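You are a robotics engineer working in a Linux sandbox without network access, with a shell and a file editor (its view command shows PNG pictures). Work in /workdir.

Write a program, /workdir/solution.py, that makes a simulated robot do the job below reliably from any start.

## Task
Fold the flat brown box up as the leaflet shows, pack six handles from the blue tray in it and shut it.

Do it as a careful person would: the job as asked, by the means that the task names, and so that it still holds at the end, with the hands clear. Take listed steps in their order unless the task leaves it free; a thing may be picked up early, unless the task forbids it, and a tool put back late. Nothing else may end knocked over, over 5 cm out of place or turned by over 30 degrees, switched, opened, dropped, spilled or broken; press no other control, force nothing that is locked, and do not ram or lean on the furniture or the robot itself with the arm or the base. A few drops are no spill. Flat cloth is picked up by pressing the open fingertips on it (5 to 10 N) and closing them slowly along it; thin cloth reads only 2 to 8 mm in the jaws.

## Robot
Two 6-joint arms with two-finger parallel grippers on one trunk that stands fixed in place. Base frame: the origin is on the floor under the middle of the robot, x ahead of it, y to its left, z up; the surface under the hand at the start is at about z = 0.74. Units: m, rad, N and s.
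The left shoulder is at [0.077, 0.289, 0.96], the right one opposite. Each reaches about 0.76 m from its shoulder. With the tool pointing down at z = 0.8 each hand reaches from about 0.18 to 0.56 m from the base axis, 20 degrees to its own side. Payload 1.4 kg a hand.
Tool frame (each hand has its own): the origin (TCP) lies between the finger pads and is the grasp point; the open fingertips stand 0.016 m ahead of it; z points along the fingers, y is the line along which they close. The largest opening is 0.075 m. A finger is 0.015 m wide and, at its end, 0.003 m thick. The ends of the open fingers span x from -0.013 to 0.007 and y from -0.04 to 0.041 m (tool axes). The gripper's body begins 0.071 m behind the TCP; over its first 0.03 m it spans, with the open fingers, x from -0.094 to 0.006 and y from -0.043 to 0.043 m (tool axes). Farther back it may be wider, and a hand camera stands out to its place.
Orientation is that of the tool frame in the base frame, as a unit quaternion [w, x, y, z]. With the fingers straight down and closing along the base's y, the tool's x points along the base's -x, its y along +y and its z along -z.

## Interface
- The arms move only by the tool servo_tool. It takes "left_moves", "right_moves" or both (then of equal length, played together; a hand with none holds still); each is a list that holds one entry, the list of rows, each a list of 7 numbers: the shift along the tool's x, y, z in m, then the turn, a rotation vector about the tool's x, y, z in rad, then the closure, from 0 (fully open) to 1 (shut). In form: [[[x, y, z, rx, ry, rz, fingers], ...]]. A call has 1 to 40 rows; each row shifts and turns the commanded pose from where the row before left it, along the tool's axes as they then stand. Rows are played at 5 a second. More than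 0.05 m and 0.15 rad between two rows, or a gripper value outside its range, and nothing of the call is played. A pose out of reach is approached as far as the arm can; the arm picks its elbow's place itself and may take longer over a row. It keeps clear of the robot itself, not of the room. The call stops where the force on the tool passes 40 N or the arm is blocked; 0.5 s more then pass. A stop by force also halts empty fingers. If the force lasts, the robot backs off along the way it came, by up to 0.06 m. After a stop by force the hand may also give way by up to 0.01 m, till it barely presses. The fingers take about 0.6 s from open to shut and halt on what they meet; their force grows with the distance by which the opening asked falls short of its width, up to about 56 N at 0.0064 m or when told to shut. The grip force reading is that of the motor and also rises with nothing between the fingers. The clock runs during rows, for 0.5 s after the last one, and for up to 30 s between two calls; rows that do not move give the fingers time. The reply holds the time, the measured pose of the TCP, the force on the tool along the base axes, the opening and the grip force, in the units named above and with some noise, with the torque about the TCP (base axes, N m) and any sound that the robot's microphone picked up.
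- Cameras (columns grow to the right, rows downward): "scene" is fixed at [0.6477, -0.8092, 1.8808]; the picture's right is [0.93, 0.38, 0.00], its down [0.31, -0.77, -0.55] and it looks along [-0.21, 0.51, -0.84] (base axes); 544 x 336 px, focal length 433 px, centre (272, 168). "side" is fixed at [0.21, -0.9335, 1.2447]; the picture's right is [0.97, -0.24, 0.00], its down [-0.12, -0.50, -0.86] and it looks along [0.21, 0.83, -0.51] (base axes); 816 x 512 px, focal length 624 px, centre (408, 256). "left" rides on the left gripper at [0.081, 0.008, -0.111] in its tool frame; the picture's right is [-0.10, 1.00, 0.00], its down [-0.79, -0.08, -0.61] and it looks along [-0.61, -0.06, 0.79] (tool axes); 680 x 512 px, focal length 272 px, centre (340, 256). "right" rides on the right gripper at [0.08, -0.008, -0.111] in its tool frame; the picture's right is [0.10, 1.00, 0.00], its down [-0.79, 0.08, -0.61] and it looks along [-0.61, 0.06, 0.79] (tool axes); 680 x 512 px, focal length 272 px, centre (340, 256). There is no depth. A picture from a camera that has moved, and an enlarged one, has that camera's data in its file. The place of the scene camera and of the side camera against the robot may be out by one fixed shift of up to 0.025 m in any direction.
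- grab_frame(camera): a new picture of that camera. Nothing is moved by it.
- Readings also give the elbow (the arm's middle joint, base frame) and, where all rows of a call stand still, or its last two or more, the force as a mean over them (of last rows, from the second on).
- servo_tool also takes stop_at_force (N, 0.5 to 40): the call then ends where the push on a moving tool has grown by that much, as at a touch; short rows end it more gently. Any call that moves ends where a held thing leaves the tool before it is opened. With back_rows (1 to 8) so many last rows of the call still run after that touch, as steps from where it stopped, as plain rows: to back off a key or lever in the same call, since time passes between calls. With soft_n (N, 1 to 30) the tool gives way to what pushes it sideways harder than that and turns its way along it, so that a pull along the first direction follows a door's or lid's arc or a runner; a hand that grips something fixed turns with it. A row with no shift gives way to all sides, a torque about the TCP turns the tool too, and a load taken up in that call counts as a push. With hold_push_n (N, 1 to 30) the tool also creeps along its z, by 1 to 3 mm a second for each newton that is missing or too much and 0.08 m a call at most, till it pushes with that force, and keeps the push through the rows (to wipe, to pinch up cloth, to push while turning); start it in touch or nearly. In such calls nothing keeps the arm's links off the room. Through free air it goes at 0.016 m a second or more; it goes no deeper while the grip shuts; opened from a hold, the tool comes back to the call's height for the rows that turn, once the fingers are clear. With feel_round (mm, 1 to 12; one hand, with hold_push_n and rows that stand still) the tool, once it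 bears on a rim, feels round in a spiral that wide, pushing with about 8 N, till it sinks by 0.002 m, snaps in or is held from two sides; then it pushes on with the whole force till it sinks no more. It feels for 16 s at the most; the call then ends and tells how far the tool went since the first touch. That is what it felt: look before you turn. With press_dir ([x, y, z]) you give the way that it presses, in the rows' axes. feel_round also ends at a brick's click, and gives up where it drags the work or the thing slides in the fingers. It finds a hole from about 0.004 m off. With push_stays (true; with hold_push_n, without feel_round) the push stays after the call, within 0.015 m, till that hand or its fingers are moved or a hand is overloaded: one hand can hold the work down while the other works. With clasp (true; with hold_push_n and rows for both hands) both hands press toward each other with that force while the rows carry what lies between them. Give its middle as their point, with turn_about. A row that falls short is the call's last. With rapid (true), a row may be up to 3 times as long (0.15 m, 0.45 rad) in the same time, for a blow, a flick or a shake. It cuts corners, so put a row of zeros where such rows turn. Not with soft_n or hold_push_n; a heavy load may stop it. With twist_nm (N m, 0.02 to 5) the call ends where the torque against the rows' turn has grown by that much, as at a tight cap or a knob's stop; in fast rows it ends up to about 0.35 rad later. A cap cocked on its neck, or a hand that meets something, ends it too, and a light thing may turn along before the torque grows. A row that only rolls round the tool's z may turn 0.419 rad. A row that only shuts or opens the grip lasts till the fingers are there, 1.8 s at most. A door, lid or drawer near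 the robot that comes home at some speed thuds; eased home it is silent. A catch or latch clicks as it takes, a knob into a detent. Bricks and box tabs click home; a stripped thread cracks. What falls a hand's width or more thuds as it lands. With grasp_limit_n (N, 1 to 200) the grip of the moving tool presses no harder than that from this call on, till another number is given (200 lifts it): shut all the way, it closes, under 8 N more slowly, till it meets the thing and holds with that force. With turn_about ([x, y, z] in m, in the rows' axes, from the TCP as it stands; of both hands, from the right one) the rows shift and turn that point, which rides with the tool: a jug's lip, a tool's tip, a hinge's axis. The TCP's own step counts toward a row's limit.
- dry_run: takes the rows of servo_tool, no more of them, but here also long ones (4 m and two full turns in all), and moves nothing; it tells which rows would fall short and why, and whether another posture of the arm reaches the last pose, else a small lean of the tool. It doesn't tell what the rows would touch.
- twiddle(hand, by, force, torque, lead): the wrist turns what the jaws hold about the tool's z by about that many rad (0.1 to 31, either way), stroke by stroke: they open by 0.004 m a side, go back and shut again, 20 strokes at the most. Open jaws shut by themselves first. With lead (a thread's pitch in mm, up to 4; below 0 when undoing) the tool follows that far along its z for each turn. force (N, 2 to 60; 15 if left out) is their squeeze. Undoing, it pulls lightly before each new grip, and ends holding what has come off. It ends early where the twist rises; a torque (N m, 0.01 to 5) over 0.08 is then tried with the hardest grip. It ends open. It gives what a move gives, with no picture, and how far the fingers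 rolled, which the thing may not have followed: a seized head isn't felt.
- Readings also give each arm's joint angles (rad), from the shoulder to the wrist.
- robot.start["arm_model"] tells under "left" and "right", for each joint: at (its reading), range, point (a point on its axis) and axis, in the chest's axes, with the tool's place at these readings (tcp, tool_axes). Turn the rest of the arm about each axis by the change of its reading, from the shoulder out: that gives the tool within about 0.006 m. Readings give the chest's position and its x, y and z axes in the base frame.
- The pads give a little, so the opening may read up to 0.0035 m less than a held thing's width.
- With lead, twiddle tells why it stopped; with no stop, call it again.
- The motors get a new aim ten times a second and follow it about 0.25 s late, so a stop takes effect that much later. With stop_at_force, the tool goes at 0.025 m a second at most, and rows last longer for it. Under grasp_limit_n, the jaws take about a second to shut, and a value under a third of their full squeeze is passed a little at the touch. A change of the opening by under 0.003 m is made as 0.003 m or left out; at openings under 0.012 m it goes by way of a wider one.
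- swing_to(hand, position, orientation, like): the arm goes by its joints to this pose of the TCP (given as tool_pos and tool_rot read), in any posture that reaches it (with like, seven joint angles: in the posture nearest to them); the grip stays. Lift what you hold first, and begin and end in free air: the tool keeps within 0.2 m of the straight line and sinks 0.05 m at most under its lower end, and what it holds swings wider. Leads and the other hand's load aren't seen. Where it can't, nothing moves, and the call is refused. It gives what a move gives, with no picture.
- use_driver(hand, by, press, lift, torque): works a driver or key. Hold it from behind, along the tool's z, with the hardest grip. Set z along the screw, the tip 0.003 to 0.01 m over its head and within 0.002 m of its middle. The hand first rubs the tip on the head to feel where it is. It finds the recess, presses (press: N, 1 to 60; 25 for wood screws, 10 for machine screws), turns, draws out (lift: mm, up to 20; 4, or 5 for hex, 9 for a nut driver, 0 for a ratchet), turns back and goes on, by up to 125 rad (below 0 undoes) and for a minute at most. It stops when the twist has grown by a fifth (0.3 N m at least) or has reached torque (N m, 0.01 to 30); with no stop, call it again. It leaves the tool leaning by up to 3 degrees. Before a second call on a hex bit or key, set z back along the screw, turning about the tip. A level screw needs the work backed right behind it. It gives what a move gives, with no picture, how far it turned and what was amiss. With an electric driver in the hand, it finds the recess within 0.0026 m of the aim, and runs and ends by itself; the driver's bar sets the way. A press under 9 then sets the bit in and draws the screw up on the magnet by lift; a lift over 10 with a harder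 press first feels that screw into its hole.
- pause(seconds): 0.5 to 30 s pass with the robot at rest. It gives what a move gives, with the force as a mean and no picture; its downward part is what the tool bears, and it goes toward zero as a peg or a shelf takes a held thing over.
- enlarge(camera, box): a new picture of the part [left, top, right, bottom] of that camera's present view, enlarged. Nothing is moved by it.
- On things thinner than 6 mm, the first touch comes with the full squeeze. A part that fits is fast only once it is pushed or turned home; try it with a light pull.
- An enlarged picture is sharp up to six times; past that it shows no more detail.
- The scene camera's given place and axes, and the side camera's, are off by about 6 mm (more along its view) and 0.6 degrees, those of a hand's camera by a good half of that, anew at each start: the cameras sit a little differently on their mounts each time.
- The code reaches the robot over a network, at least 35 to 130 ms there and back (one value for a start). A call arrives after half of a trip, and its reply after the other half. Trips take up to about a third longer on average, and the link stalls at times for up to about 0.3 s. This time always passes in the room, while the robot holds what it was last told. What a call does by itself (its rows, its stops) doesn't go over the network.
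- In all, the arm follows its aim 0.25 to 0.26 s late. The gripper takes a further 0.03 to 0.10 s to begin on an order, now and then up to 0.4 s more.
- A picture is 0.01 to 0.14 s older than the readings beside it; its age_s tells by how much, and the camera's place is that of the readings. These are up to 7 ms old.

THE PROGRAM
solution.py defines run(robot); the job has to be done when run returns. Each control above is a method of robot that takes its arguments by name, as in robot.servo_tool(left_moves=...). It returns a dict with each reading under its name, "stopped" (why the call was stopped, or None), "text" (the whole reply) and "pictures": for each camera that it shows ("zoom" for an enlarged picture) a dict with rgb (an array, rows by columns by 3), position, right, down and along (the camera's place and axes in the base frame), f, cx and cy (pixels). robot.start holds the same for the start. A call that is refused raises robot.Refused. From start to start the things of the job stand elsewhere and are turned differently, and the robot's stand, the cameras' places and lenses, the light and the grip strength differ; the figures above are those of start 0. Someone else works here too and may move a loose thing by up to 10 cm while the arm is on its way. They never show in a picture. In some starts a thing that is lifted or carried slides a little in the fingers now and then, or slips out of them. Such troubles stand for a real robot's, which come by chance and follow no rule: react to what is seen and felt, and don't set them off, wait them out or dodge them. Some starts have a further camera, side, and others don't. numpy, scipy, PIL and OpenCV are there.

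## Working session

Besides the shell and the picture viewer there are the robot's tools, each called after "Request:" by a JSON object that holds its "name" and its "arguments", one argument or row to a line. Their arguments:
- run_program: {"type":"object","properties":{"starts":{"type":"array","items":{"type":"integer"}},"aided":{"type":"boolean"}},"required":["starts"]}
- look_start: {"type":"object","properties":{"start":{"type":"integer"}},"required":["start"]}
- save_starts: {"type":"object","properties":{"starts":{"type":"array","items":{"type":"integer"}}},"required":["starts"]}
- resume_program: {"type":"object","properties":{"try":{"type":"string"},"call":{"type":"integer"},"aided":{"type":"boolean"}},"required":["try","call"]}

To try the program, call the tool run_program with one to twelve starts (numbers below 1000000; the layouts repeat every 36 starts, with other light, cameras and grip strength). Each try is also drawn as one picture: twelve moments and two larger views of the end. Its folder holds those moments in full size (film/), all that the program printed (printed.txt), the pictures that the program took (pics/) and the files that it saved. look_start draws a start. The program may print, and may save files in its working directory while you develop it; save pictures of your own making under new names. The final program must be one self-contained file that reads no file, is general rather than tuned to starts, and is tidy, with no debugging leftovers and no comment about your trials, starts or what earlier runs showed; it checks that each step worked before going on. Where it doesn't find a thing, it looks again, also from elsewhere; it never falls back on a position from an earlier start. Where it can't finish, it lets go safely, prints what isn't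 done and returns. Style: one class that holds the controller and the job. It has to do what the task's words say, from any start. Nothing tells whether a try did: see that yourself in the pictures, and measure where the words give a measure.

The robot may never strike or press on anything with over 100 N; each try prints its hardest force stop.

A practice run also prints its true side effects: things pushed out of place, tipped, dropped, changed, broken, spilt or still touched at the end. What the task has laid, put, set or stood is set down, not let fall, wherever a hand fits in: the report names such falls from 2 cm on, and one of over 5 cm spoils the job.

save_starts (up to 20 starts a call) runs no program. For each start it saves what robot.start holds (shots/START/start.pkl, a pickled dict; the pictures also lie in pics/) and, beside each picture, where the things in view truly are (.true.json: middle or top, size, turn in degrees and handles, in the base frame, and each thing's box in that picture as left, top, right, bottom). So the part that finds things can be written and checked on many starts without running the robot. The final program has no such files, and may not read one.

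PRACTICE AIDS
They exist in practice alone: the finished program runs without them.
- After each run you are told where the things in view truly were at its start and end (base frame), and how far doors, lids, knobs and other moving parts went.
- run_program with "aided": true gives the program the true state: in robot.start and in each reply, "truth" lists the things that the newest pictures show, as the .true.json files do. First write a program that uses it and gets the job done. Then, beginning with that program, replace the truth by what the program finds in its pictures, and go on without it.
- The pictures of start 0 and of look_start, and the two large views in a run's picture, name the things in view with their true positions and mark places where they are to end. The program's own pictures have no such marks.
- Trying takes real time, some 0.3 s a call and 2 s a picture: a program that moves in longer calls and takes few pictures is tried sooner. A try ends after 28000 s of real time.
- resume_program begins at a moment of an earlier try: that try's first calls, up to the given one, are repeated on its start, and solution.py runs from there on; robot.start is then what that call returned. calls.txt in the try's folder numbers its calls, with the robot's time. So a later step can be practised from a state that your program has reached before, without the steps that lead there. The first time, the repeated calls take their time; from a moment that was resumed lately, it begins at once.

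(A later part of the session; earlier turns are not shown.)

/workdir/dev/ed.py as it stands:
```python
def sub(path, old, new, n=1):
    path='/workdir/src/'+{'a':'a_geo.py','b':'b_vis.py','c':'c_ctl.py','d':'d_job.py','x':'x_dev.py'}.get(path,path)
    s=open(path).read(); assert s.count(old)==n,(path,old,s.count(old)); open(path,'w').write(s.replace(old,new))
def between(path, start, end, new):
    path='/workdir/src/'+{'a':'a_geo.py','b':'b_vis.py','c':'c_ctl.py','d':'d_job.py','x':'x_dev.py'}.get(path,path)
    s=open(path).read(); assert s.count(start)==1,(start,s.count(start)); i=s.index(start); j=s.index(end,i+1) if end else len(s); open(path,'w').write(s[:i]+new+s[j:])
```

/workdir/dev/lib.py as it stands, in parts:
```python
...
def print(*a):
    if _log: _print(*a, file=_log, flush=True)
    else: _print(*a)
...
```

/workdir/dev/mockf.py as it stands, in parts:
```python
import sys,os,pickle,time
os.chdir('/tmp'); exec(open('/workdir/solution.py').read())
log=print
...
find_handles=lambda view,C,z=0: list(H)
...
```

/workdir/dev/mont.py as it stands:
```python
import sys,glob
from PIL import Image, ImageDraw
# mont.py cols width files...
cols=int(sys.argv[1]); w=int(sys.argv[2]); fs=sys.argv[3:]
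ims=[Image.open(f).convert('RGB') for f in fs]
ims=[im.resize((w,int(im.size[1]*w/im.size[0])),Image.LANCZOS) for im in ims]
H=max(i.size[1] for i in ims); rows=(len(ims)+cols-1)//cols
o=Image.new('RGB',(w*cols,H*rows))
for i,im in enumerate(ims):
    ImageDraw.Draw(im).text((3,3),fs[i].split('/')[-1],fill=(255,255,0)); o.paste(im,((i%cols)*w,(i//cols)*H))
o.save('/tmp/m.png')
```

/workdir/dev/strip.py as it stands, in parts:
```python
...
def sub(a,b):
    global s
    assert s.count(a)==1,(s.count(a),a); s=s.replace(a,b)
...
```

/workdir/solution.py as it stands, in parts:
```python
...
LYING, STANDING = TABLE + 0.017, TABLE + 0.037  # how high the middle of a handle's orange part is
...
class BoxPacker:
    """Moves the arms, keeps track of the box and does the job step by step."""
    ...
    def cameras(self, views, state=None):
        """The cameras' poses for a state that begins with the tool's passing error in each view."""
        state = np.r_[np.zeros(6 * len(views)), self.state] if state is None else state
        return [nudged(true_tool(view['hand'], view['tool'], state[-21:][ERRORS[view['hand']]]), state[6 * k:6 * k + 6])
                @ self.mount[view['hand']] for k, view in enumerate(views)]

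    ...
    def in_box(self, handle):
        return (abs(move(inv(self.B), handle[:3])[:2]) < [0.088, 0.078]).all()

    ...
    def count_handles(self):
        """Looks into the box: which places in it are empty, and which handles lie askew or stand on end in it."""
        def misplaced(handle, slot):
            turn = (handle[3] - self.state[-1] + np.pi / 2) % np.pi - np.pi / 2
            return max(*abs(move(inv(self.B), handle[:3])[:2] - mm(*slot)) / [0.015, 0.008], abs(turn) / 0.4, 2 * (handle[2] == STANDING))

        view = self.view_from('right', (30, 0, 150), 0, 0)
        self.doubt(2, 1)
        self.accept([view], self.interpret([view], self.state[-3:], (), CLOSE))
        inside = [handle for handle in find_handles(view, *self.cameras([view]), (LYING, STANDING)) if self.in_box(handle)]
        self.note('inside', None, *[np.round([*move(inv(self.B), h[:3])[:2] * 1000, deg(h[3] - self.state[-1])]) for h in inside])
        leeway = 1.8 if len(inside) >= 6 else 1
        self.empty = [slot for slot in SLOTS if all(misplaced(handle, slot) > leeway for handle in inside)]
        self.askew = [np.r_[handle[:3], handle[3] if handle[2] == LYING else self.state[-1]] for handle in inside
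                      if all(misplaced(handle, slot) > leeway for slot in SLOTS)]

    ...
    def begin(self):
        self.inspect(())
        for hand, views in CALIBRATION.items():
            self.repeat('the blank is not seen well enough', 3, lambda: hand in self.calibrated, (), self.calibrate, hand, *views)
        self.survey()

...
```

Request:
{"name": "resume_program", "arguments": {
  "try": "125_start79",
  "call": 603,
  "aided": true
}}

```text
start 79: the program ran to its end; ended at 1264 s after 72 calls; force stops 0; side effects: none; picture: runs/126_start79/film.png
truly, at the start (base frame, m): flat brown box middle [0.405, -0.168, 0.741], turned -167.0 degrees; handle middle [0.383, 0.147, 0.757], turned 82.0 degrees; flat brown box inside top [0.405, -0.169, 0.743], turned -167.0 degrees; handle middle [0.552, 0.128, 0.757], turned 78.0 degrees; handle middle [0.468, 0.137, 0.757], turned 89.0 degrees; handle middle [0.544, 0.056, 0.757], turned 88.0 degrees; handle middle [0.459, 0.066, 0.757], turned 81.0 degrees; handle middle [0.375, 0.076, 0.757], turned 92.0 degrees; flat brown box right front ear middle [0.274, -0.092, 0.741], turned to -0.0 degrees (shut 90.0, open 0.0); flat brown box right side middle [0.297, -0.192, 0.741], turned to -0.0 degrees (shut 90.0, open 0.0); flat brown box front wall middle [0.382, -0.069, 0.741], turned to -0.0 degrees (shut 90.0, open 0.0); flat brown box wall top middle [0.376, -0.043, 0.741], turned to -0.0 degrees (shut 90.0, open 0.0); flat brown box inner wall middle [0.37, -0.016, 0.741], turned to 0.0 degrees (shut 90.0, open 0.0); blue tray middle [0.463, 0.102, 0.746], turned 84.0 degrees; flat brown box right back ear middle [0.319, -0.29, 0.741], turned to 0.0 degrees (shut 90.0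, open 0.0); flat brown box back wall middle [0.427, -0.266, 0.741], turned to -0.0 degrees (shut 90.0, open 0.0)
truly, at the end (base frame, m): flat brown box middle [0.419, -0.105, 0.741], turned 156.0 degrees; handle middle [0.441, -0.161, 0.756], turned 64.0 degrees; flat brown box inside top [0.418, -0.107, 0.743], turned 156.0 degrees; handle middle [0.467, -0.087, 0.756], turned 66.0 degrees; handle middle [0.46, -0.127, 0.756], turned 64.0 degrees; handle middle [0.37, -0.128, 0.756], turned 65.0 degrees; handle middle [0.544, 0.057, 0.757], turned 88.0 degrees; handle middle [0.552, 0.128, 0.757], turned 78.0 degrees; flat brown box lid flap middle [0.336, -0.288, 0.896], turned to 55.5 degrees (shut 90.0, open 0.0); flat brown box right lid wing middle [0.282, -0.208, 0.834], turned to 87.6 degrees (shut 90.0, open 0.0); flat brown box lid middle [0.352, -0.254, 0.821], turned to 24.8 degrees (shut 90.0, open 0.0); flat brown box left lid wing middle [0.432, -0.276, 0.834], turned to 87.6 degrees (shut 90.0, open 0.0); flat brown box back wall middle [0.379, -0.195, 0.753], turned to 27.6 degrees (shut 90.0, open 0.0); flat brown box right back ear middle [0.334, -0.148, 0.766], turned to 88.1 degrees (shut 90.0, open 0.0); flat brown box left back ear middle [0.443, -0.196, 0.765], turned to 90.8 degrees (shut 90.0, open 0.0); flat brown box right side middle [0.34, -0.069, 0.766], turned to 88.7 degrees (shut 90.0, open 0.0)
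truly, parts that move: flat brown box right front ear turns from 90 (shut) to 0 (open) degrees: -0 at the start, -9.4 to 157.4 on the way, 89.6 at the end; flat brown box right side turns from 90 (shut) to 0 (open) degrees: -0 at the start, -0 to 140.7 on the way, 88.7 at the end; flat brown box front wall turns from 90 (shut) to 0 (open) degrees: -0 at the start, -2.3 to 91.4 on the way, 89.5 at the end; flat brown box wall top turns from 90 (shut) to 0 (open) degrees: -0 at the start, -0.2 to 98.6 on the way, 80.2 at the end; flat brown box inner wall turns from 90 (shut) to 0 (open) degrees: 0 at the start, -0.1 to 109.1 on the way, 98.8 at the end; flat brown box right back ear turns from 90 (shut) to 0 (open) degrees: 0 at the start, -9.7 to 157.4 on the way, 88.1 at the end; flat brown box back wall turns from 90 (shut) to 0 (open) degrees: -0 at the start, -0.8 to 79 on the way, 27.6 at the end; flat brown box left front ear turns from 90 (shut) to 0 (open) degrees: -0 at the start, -10.3 to 156.9 on the way, 89.6 at the end
```

```bash
cd /workdir; python3 dev/strip.py /workdir/solution.py; cp solution.py dev/solution_127.py; diff dev/solution_125.py dev/solution_127.py; cat /tmp/mock1.txt | grep -v fold_; grep -v "^-- ck" runs/126_start79/log.txt | cut -c1-220 | tail -30
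cat >> solution.py <<'E'


def run(robot):
    open('/workdir/dev/resume.txt').close()
    packer = BoxPacker(robot)
    try:
        packer.begin()
        print('begun', packer.calibrated, packer.state[-3:], packer.table_edge)
    except Unfinished as failure:
        print('failed', failure)
E
(OMP_NUM_THREADS=1 bash -c "sed 's#/workdir/solution.py#/workdir/dev/solution_127.py#' dev/mockf.py > /tmp/mockf.py; nice -n 19 python3 /tmp/mockf.py '[7,33]'" > /tmp/mock2.txt 2>&1 &)
```

```text
LONG 127         """The pitches for setting down a handle taken at this pitch; one that stands on end is tilted so that it lies down."""
1934 lines; [1, 1, 0, 0]
562c562
< HANDLE_HEIGHT = TABLE + 0.017
---
> LYING, STANDING = TABLE + 0.017, TABLE + 0.037  # how high the middle of a handle's orange part is
568c568
< def find_handles(view, C):
---
> def find_handles(view, C, heights=(LYING,)):
571c571,572
<         outline = cv2.convexHull(np.int32(pixels(view, C, move(pose(handle[:3], rot(UP * handle[3])), HANDLE)) * 8 - 4))
---
>         shape = HANDLE[:, ::-1] if handle[2] == STANDING else HANDLE
>         outline = cv2.convexHull(np.int32(pixels(view, C, move(pose(handle[:3], rot(UP * handle[3])), shape)) * 8 - 4))
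591,593c592,594
<         centre = C[:3, 3] + ray * (HANDLE_HEIGHT - C[2, 3]) / min(ray[2], -1)
<         score, handle = max((climb(np.r_[centre, heading]) for heading in rad([-60, -15, 30, 75])),
<                             key=lambda tried: tried[0])
---
>         fits = [climb(np.r_[C[:2, 3] + ray[:2] * (z - C[2, 3]) / min(ray[2], -1), z, heading])
>                 for z in heights for heading in rad([-60, -15, 30, 75])]
>         score, handle = max(fits, key=lambda tried: tried[0])
1137c1138
<     def calibrate(self, hand, *views):
---
>     def calibrate(self, hand, *vantages):
1140c1141
<         for point, z, x in views:
---
>         for point, z, x in vantages:
1142c1143,1147
<             self.look(hand, reaches=ROUGH)
---
>             views, fits = [self.picture(hand)], []
>             for wider in ((), (70, 56), (110, 88, 70, 56)):
>                 if all(found['share'] < 0.85 for found in fits):
>                     fits.append(self.interpret(views, self.state[-3:], (), wider + ROUGH))
>             self.accept(views, max(fits, key=lambda found: found['score']))
1747,1748c1752,1760
<     def put_reach(self, hand, slot, pitches):
<         tip = lambda pitch: self.over_handle(move(self.B, mm(*slot, 17.5)), self.state[-1], pitch)
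---
>     def put_reach(self, hand, handle, slot, taken):
>         """The pitches for setting down a handle taken at this pitch; one that stands on end is tilted so that it lies down."""
>         def tip(pitch):
>             place = mm(slot[0] + (pitch - taken) / 2, slot[1], 37) if standing else mm(*slot, 17.5)
>             return self.over_handle(move(self.B, place), self.state[-1], pitch)
> 
>         standing = handle[2] == STANDING
>         pitches = [taken + tilt for tilt in ((-35, 35) if standing else (0, -12, 12))
>                    if not tilt or -1 < taken + tilt < 37]
1750c1762
<                      lambda pitch: abs(pitch - pitches[0]) / 200, self.card())
---
>                      lambda pitch: abs(pitch - taken) / 200, self.card())
1762,1764c1774,1775
<                 put = self.rate(self.put_reach(hand, slot, [p for p in (pitch, pitch - 12, pitch + 12)
<                                                             if p == pitch or -1 < p < 37]), 0)[0]
<                 plans.append((take.worth + put.worth, hand, take.option, put.option))
---
>                 puts = self.rate(self.put_reach(hand, handle, slot, pitch), 0)
>                 plans += [(take.worth + put.worth, hand, take.option, put.option) for put in puts[:1]]
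1779,1780c1790,1791
<         near = min(find_handles(view, *self.cameras([view])),
<                    key=lambda found: norm(found[:2] - handle[:2]), default=None)
---
>         seen = find_handles(view, *self.cameras([view]), [handle[2]])
>         near = min(seen, key=lambda found: norm(found[:2] - handle[:2]), default=None)
1783c1794
<         turn = (near[3] - handle[3] + np.pi / 2) % np.pi - np.pi / 2
---
>         turn = 0 if handle[2] == STANDING else (near[3] - handle[3] + np.pi / 2) % np.pi - np.pi / 2
1787c1798
<         self.grip(hand, 38 if self.in_box(handle) else 56)
---
>         self.grip(hand, 56 if not self.in_box(handle) else 38 if handle[2] == LYING else 48)
1791c1802
<         holding, lay = lambda: 21 < self.gap(hand) < 34, self.put_reach(hand, slot, [pitch]).poses
---
>         holding, lay = lambda: 21 < self.gap(hand) < 34, self.put_reach(hand, handle, slot, way[2]).poses
1811c1822
<         """Looks into the box: which places in it are empty, and which handles lie askew in it."""
---
>         """Looks into the box: which places in it are empty, and which handles lie askew or stand on end in it."""
1814c1825,1826
<             return max(*abs(move(inv(self.B), handle[:3])[:2] - mm(*slot)) / [0.015, 0.008], abs(turn) / 0.4)
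---
>             return max(*abs(move(inv(self.B), handle[:3])[:2] - mm(*slot)) / [0.015, 0.008],
>                        abs(turn) / 0.4, 2 * (handle[2] == STANDING))
1819c1831,1832
<         inside = [handle for handle in find_handles(view, *self.cameras([view])) if self.in_box(handle)]
---
>         inside = [handle
>                   for handle in find_handles(view, *self.cameras([view]), (LYING, STANDING)) if self.in_box(handle)]
1822c1835,1836
<         self.askew = [handle for handle in inside if all(misplaced(handle, slot) > leeway for slot in SLOTS)]
---
>         self.askew = [np.r_[handle[:3], handle[3] if handle[2] == LYING else self.state[-1]] for handle in inside
>                       if all(misplaced(handle, slot) > leeway for slot in SLOTS)]
1843c1857,1858
<             self.loose = self.loose or ([] if self.askew else self.search_handles())
---
>             outside = [handle for handle in self.loose if not self.in_box(handle)]
>             self.loose = outside or ([] if self.askew else self.search_handles())
7 [ 405. -168.   13.]
   next_side  arrange [ 405. -168.   13.] [ 390. -190.    4.]
   roll_front  arrange [ 390. -190.    4.] [ 400. -130.  -26.]
   raise_lid  arrange [ 396. -137.  -26.] [ 410. -110.  -26.]
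   calls 467 rows 3221 pics 104 31 s
3 [ 418. -295.    0.]
   next_side  arrange [ 418. -295.    0.] [ 400. -260.    4.]
   raise_front  arrange [ 400. -260.    4.] [ 370. -270.    4.]
   roll_front  arrange [ 370. -270.    4.] [ 360. -200.  -20.]
   raise_lid  arrange [ 358. -207.  -20.] [ 380. -170.  -26.]
   [ 0.383  0.153  0.757 -1.466] (37, -40) (np.float64(-0.14795447364600756), 'left', (np.float64(-1.4660765716752369), 0, 43), 43)
   calls 518 rows 3712 pics 121 39 s
   seen #2 r sh 0.83 good 136 moved 15 -2 -1 err 7 -4 -1.7 | back 27 lid 25 flap 55
   seen #7 l sh 0.87 good 235 moved -1 -1 0 err 6 -5 -1.4 | back 27 lid 25 flap 55
   seen #13 l sh 0.87 good 239 moved -1 1 0 err 5 -5 -1.1 | back 27 lid 25 flap 56
   survey  0.23
   seen #25 r sh 0.90 good 104 moved -4 4 2 err 1 -1 0.5 |
   inside  [ 17.  40. -42.] [ 37. -41.  -4.] [39. -3. -3.]
   empty [(37, 36), (-37, -40), (-37, 36), (-37, -2)] askew [array([ 0.451, -0.076,  0.777, -0.41 ])] [array([ 0.441, -0.16 ,  0.756, 64.   ]), array([ 0.452, -0.078,  0.769, 66.   ]), array([ 0.46 , -0.127,  0.756, 64. 
   plan  [ 0.451 -0.076  0.777 -0.41 ] (37, 36) (0.32499999999999996, 'right', (np.float64(-0.40974938171295705), 0, 0), 35)
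took    r #34 [16 25 32|16 52 32] F -4 -5 1 gap 27.1 g 20 
put     r #39 [56 23 32|56 50 32] F -1 -3 -0 gap 26.6 g 26 
   inside  [41. -3. -2.] [ 39. -41.  -2.] [31. 36. -2.]
   empty [(-37, -40), (-37, 36), (-37, -2)] askew [] [array([ 0.441, -0.16 ,  0.756, 64.   ]), array([ 0.467, -0.087,  0.756, 66.   ]), array([ 0.46 , -0.127,  0.756, 64.   ])]
   plan  [ 0.469  0.147  0.757 -0.047] (-37, -40) (0.43999999999999995, 'left', (np.float64(-0.047197551196597576), 0, 24), 24)
took    l #57 [-58 238 12|-66 263 12] F -0 -0 0 gap 26.4 g 22 
put     l #63 [-35 -54 13|-35 -28 13] F 1 -0 -1 gap 26.2 g 26 
   inside  [-40. -41.  -0.] [43. -3. -1.] [30. 36. -0.] [ 37. -41.  -3.]
   empty [(-37, 36), (-37, -2)] askew [] [array([ 0.441, -0.161,  0.756, 64.   ]), array([ 0.467, -0.087,  0.756, 66.   ]), array([ 0.46 , -0.127,  0.756, 64.   ]), array([ 0.37 , -0.128,  0.756, 65.   ])]
END box 419 -105 -24 t0 front=90 rim=80 inner=99 back=28 lid=25 flap=56 fs=91 ns=89 ffe=90 nfe=90 fbe=91 nbe=88 fw=88 nw=88
UNFINISHED enough
```

Request:
{"name": "run_program", "arguments": {
  "starts": [42],
  "aided": true
}}

```text
start 42: the program ran to its end; ended at 51 s after 24 calls; force stops 0; side effects: none; picture: runs/127_start42/film.png
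truly, at the start (base frame, m): flat brown box middle [0.475, -0.174, 0.741], turned -161.0 degrees; handle middle [0.578, 0.077, 0.757], turned -81.0 degrees; flat brown box inside top [0.475, -0.175, 0.743], turned -161.0 degrees; handle middle [0.573, 0.149, 0.757], turned -89.0 degrees; handle middle [0.658, 0.155, 0.757], turned -78.0 degrees; handle middle [0.494, 0.071, 0.757], turned -92.0 degrees; handle middle [0.663, 0.083, 0.757], turned -88.0 degrees; handle middle [0.488, 0.142, 0.757], turned -82.0 degrees; flat brown box right front ear middle [0.337, -0.114, 0.741], turned to -0.0 degrees (shut 90.0, open 0.0); flat brown box right side middle [0.37, -0.21, 0.741], turned to 0.0 degrees (shut 90.0, open 0.0); flat brown box front wall middle [0.441, -0.079, 0.741], turned to -0.0 degrees (shut 90.0, open 0.0); flat brown box wall top middle [0.432, -0.053, 0.741], turned to -0.0 degrees (shut 90.0, open 0.0); flat brown box inner wall middle [0.423, -0.027, 0.741], turned to 0.0 degrees (shut 90.0, open 0.0); flat brown box right back ear middle [0.404, -0.305, 0.741], turned to 0.0 degrees (shut 90.0, open 0.0); flat brown box left front ear middle [0.545, -0.04, 0.741], turned to -0.0 degrees (shut 90.0, open 0.0); blue tray middle [0.576, 0.113, 0.746], turned -86.0 degrees
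truly, at the end (base frame, m): flat brown box middle [0.475, -0.174, 0.741], turned -161.0 degrees; handle middle [0.578, 0.077, 0.757], turned -81.0 degrees; flat brown box inside top [0.475, -0.175, 0.743], turned -161.0 degrees; handle middle [0.573, 0.149, 0.757], turned -89.0 degrees; handle middle [0.658, 0.155, 0.757], turned -78.0 degrees; handle middle [0.494, 0.071, 0.757], turned -92.0 degrees; handle middle [0.663, 0.083, 0.757], turned -88.0 degrees; handle middle [0.488, 0.142, 0.757], turned -82.0 degrees; flat brown box right side middle [0.37, -0.21, 0.741], turned to 0.0 degrees (shut 90.0, open 0.0); flat brown box right back ear middle [0.404, -0.305, 0.741], turned to 0.0 degrees (shut 90.0, open 0.0); flat brown box back wall middle [0.508, -0.269, 0.741], turned to -0.0 degrees (shut 90.0, open 0.0); flat brown box right front ear middle [0.337, -0.114, 0.741], turned to -0.0 degrees (shut 90.0, open 0.0); flat brown box front wall middle [0.441, -0.079, 0.741], turned to -0.0 degrees (shut 90.0, open 0.0); flat brown box wall top middle [0.432, -0.053, 0.741], turned to -0.0 degrees (shut 90.0, open 0.0); flat brown box left side middle [0.579, -0.137, 0.741], turned to 0.0 degrees (shut 90.0, open 0.0); flat brown box inner wall middle [0.423, -0.027, 0.741], turned to 0.0 degrees (shut 90.0, open 0.0)
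truly, parts that move: flat brown box right front ear turns from 90 (shut) to 0 (open) degrees: -0 at the start, -0 to -0 on the way, -0 at the end; flat brown box right side turns from 90 (shut) to 0 (open) degrees: 0 at the start, 0 to 0 on the way, 0 at the end; flat brown box front wall turns from 90 (shut) to 0 (open) degrees: -0 at the start, -0 to -0 on the way, -0 at the end; flat brown box wall top turns from 90 (shut) to 0 (open) degrees: -0 at the start, -0 to -0 on the way, -0 at the end; flat brown box inner wall turns from 90 (shut) to 0 (open) degrees: 0 at the start, 0 to 0 on the way, 0 at the end; flat brown box right back ear turns from 90 (shut) to 0 (open) degrees: 0 at the start, 0 to 0 on the way, 0 at the end; flat brown box left front ear turns from 90 (shut) to 0 (open) degrees: -0 at the start, -0 to -0 on the way, -0 at the end; flat brown box back wall turns from 90 (shut) to 0 (open) degrees: -0 at the start, -0 to -0 on the way, -0 at the end
begun {'left', 'right'} [ 0.47594803 -0.16917962  0.34274439] 0.3250000000000002
```

```bash
cd /workdir; cp dev/solution_127.py solution.py; python3 -m py_compile solution.py && tail -4 solution.py; cat /tmp/mock2.txt; grep -n "open(\|pickle\|truth\|DBG\|note(" solution.py
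```

```text
def run(robot):
    BoxPacker(robot).work()
7 [ 405. -168.   13.]
   calls 467 rows 3221 pics 104 28 s
33 [ 481. -303.  -26.]
   calls 507 rows 3493 pics 122 29 s
```

```bash
cd /workdir; python3 - <<'E'
import sys; sys.path.insert(0,'/workdir/dev')
from ed import *
sub('d', '"""The pitches for setting down a handle taken at this pitch; one that stands on end is tilted so that it lies down."""', '"""The pitches for laying down a handle taken at this pitch; one that stands on end is tilted over."""')
sub('d', "        inside = [handle for handle in find_handles(view, *self.cameras([view]), (LYING, STANDING)) if self.in_box(handle)]", "        seen = find_handles(view, *self.cameras([view]), (LYING, STANDING))\n        inside = [handle for handle in seen if self.in_box(handle)]")
E
python3 dev/strip.py /workdir/solution.py; diff dev/solution_127.py solution.py; cp solution.py dev/solution_final.py
(OMP_NUM_THREADS=1 timeout 80 python3 dev/mockf.py "[6]" 2>&1 | tail -2) &
F=""; for p in 68:666 69:782 147:760 50:741 36:665 44:676 45:626 48:682 55:672 77:675; do F="$F runs/125_start${p%:*}/pics/${p#*:}_right.png"; done
for s in 68 69 147 50 36 44 45 48 55 77; do F="$F $(ls runs/125_start$s/pics/*_right.png | tail -1)"; done
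python3 dev/mont.py 5 340 $F; wait; grep -n "open(\|pickle\|truth\|DBG\|note(" solution.py; tail -3 solution.py
```

```text
1934 lines; [0, 0, 0, 0]
1753c1753
<         """The pitches for setting down a handle taken at this pitch; one that stands on end is tilted so that it lies down."""
---
>         """The pitches for laying down a handle taken at this pitch; one that stands on end is tilted over."""
1831,1832c1831,1832
<         inside = [handle
<                   for handle in find_handles(view, *self.cameras([view]), (LYING, STANDING)) if self.in_box(handle)]
---
>         seen = find_handles(view, *self.cameras([view]), (LYING, STANDING))
>         inside = [handle for handle in seen if self.in_box(handle)]
6 [ 475. -174.   19.]
   calls 486 rows 3401 pics 114 30 s

def run(robot):
    BoxPacker(robot).work()
```

View /tmp/m.png

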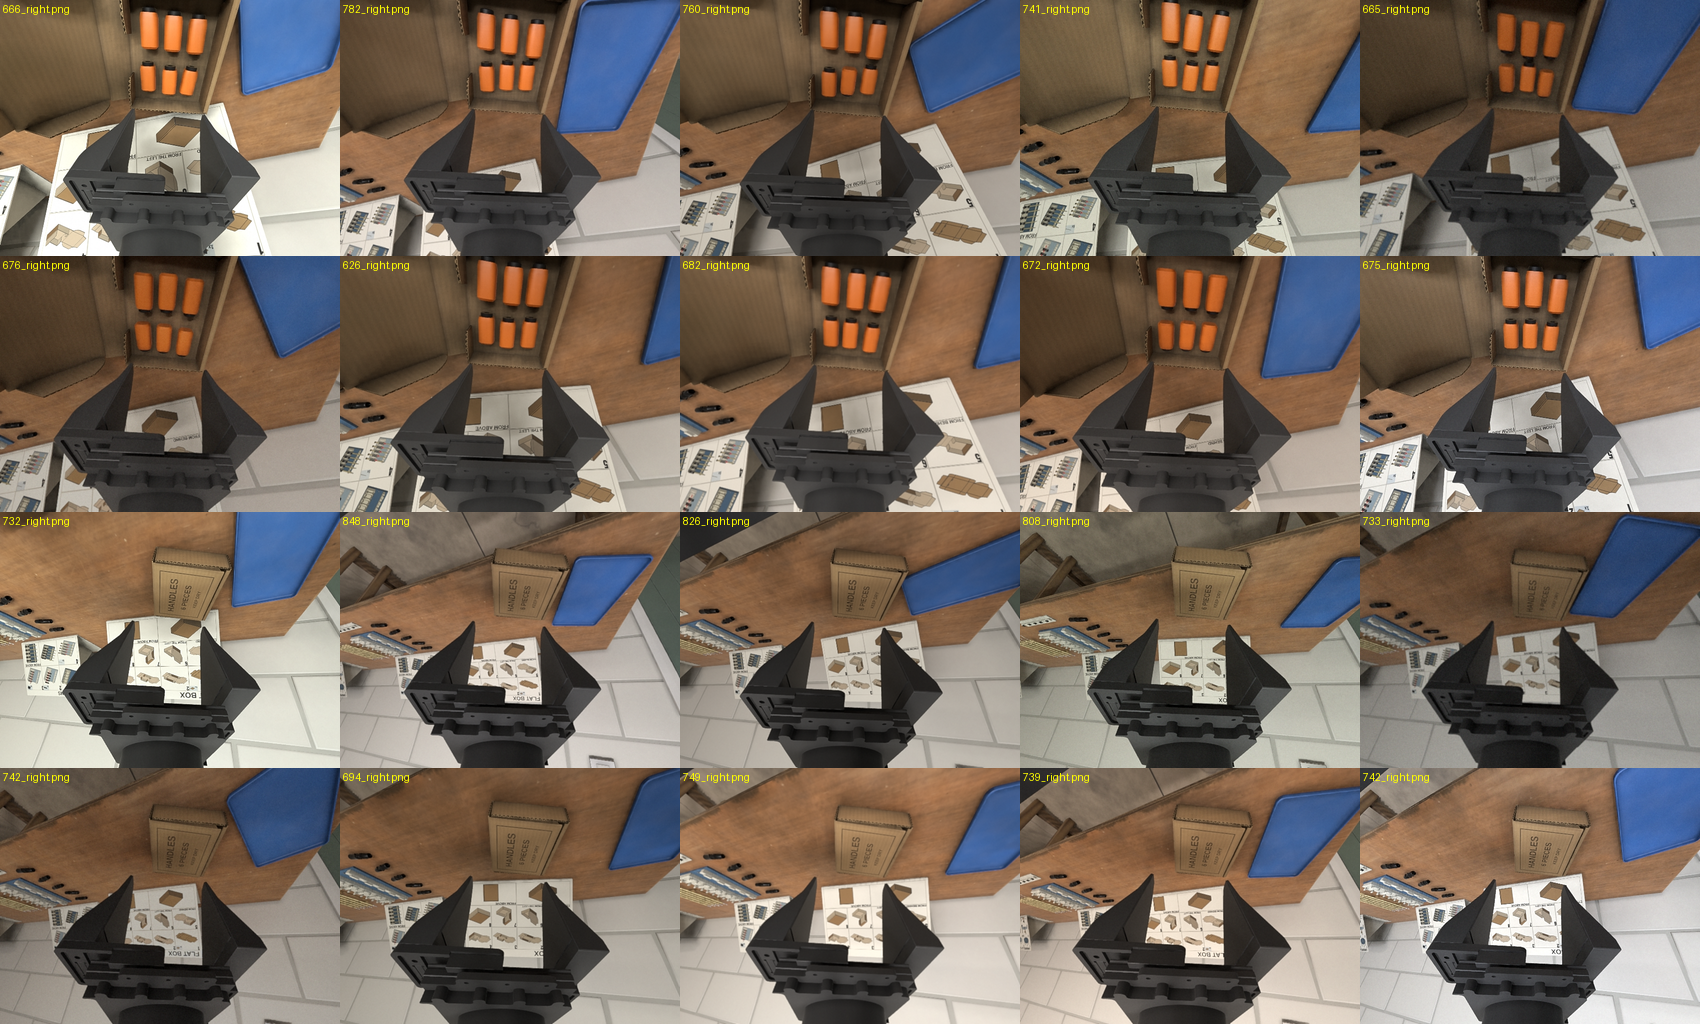

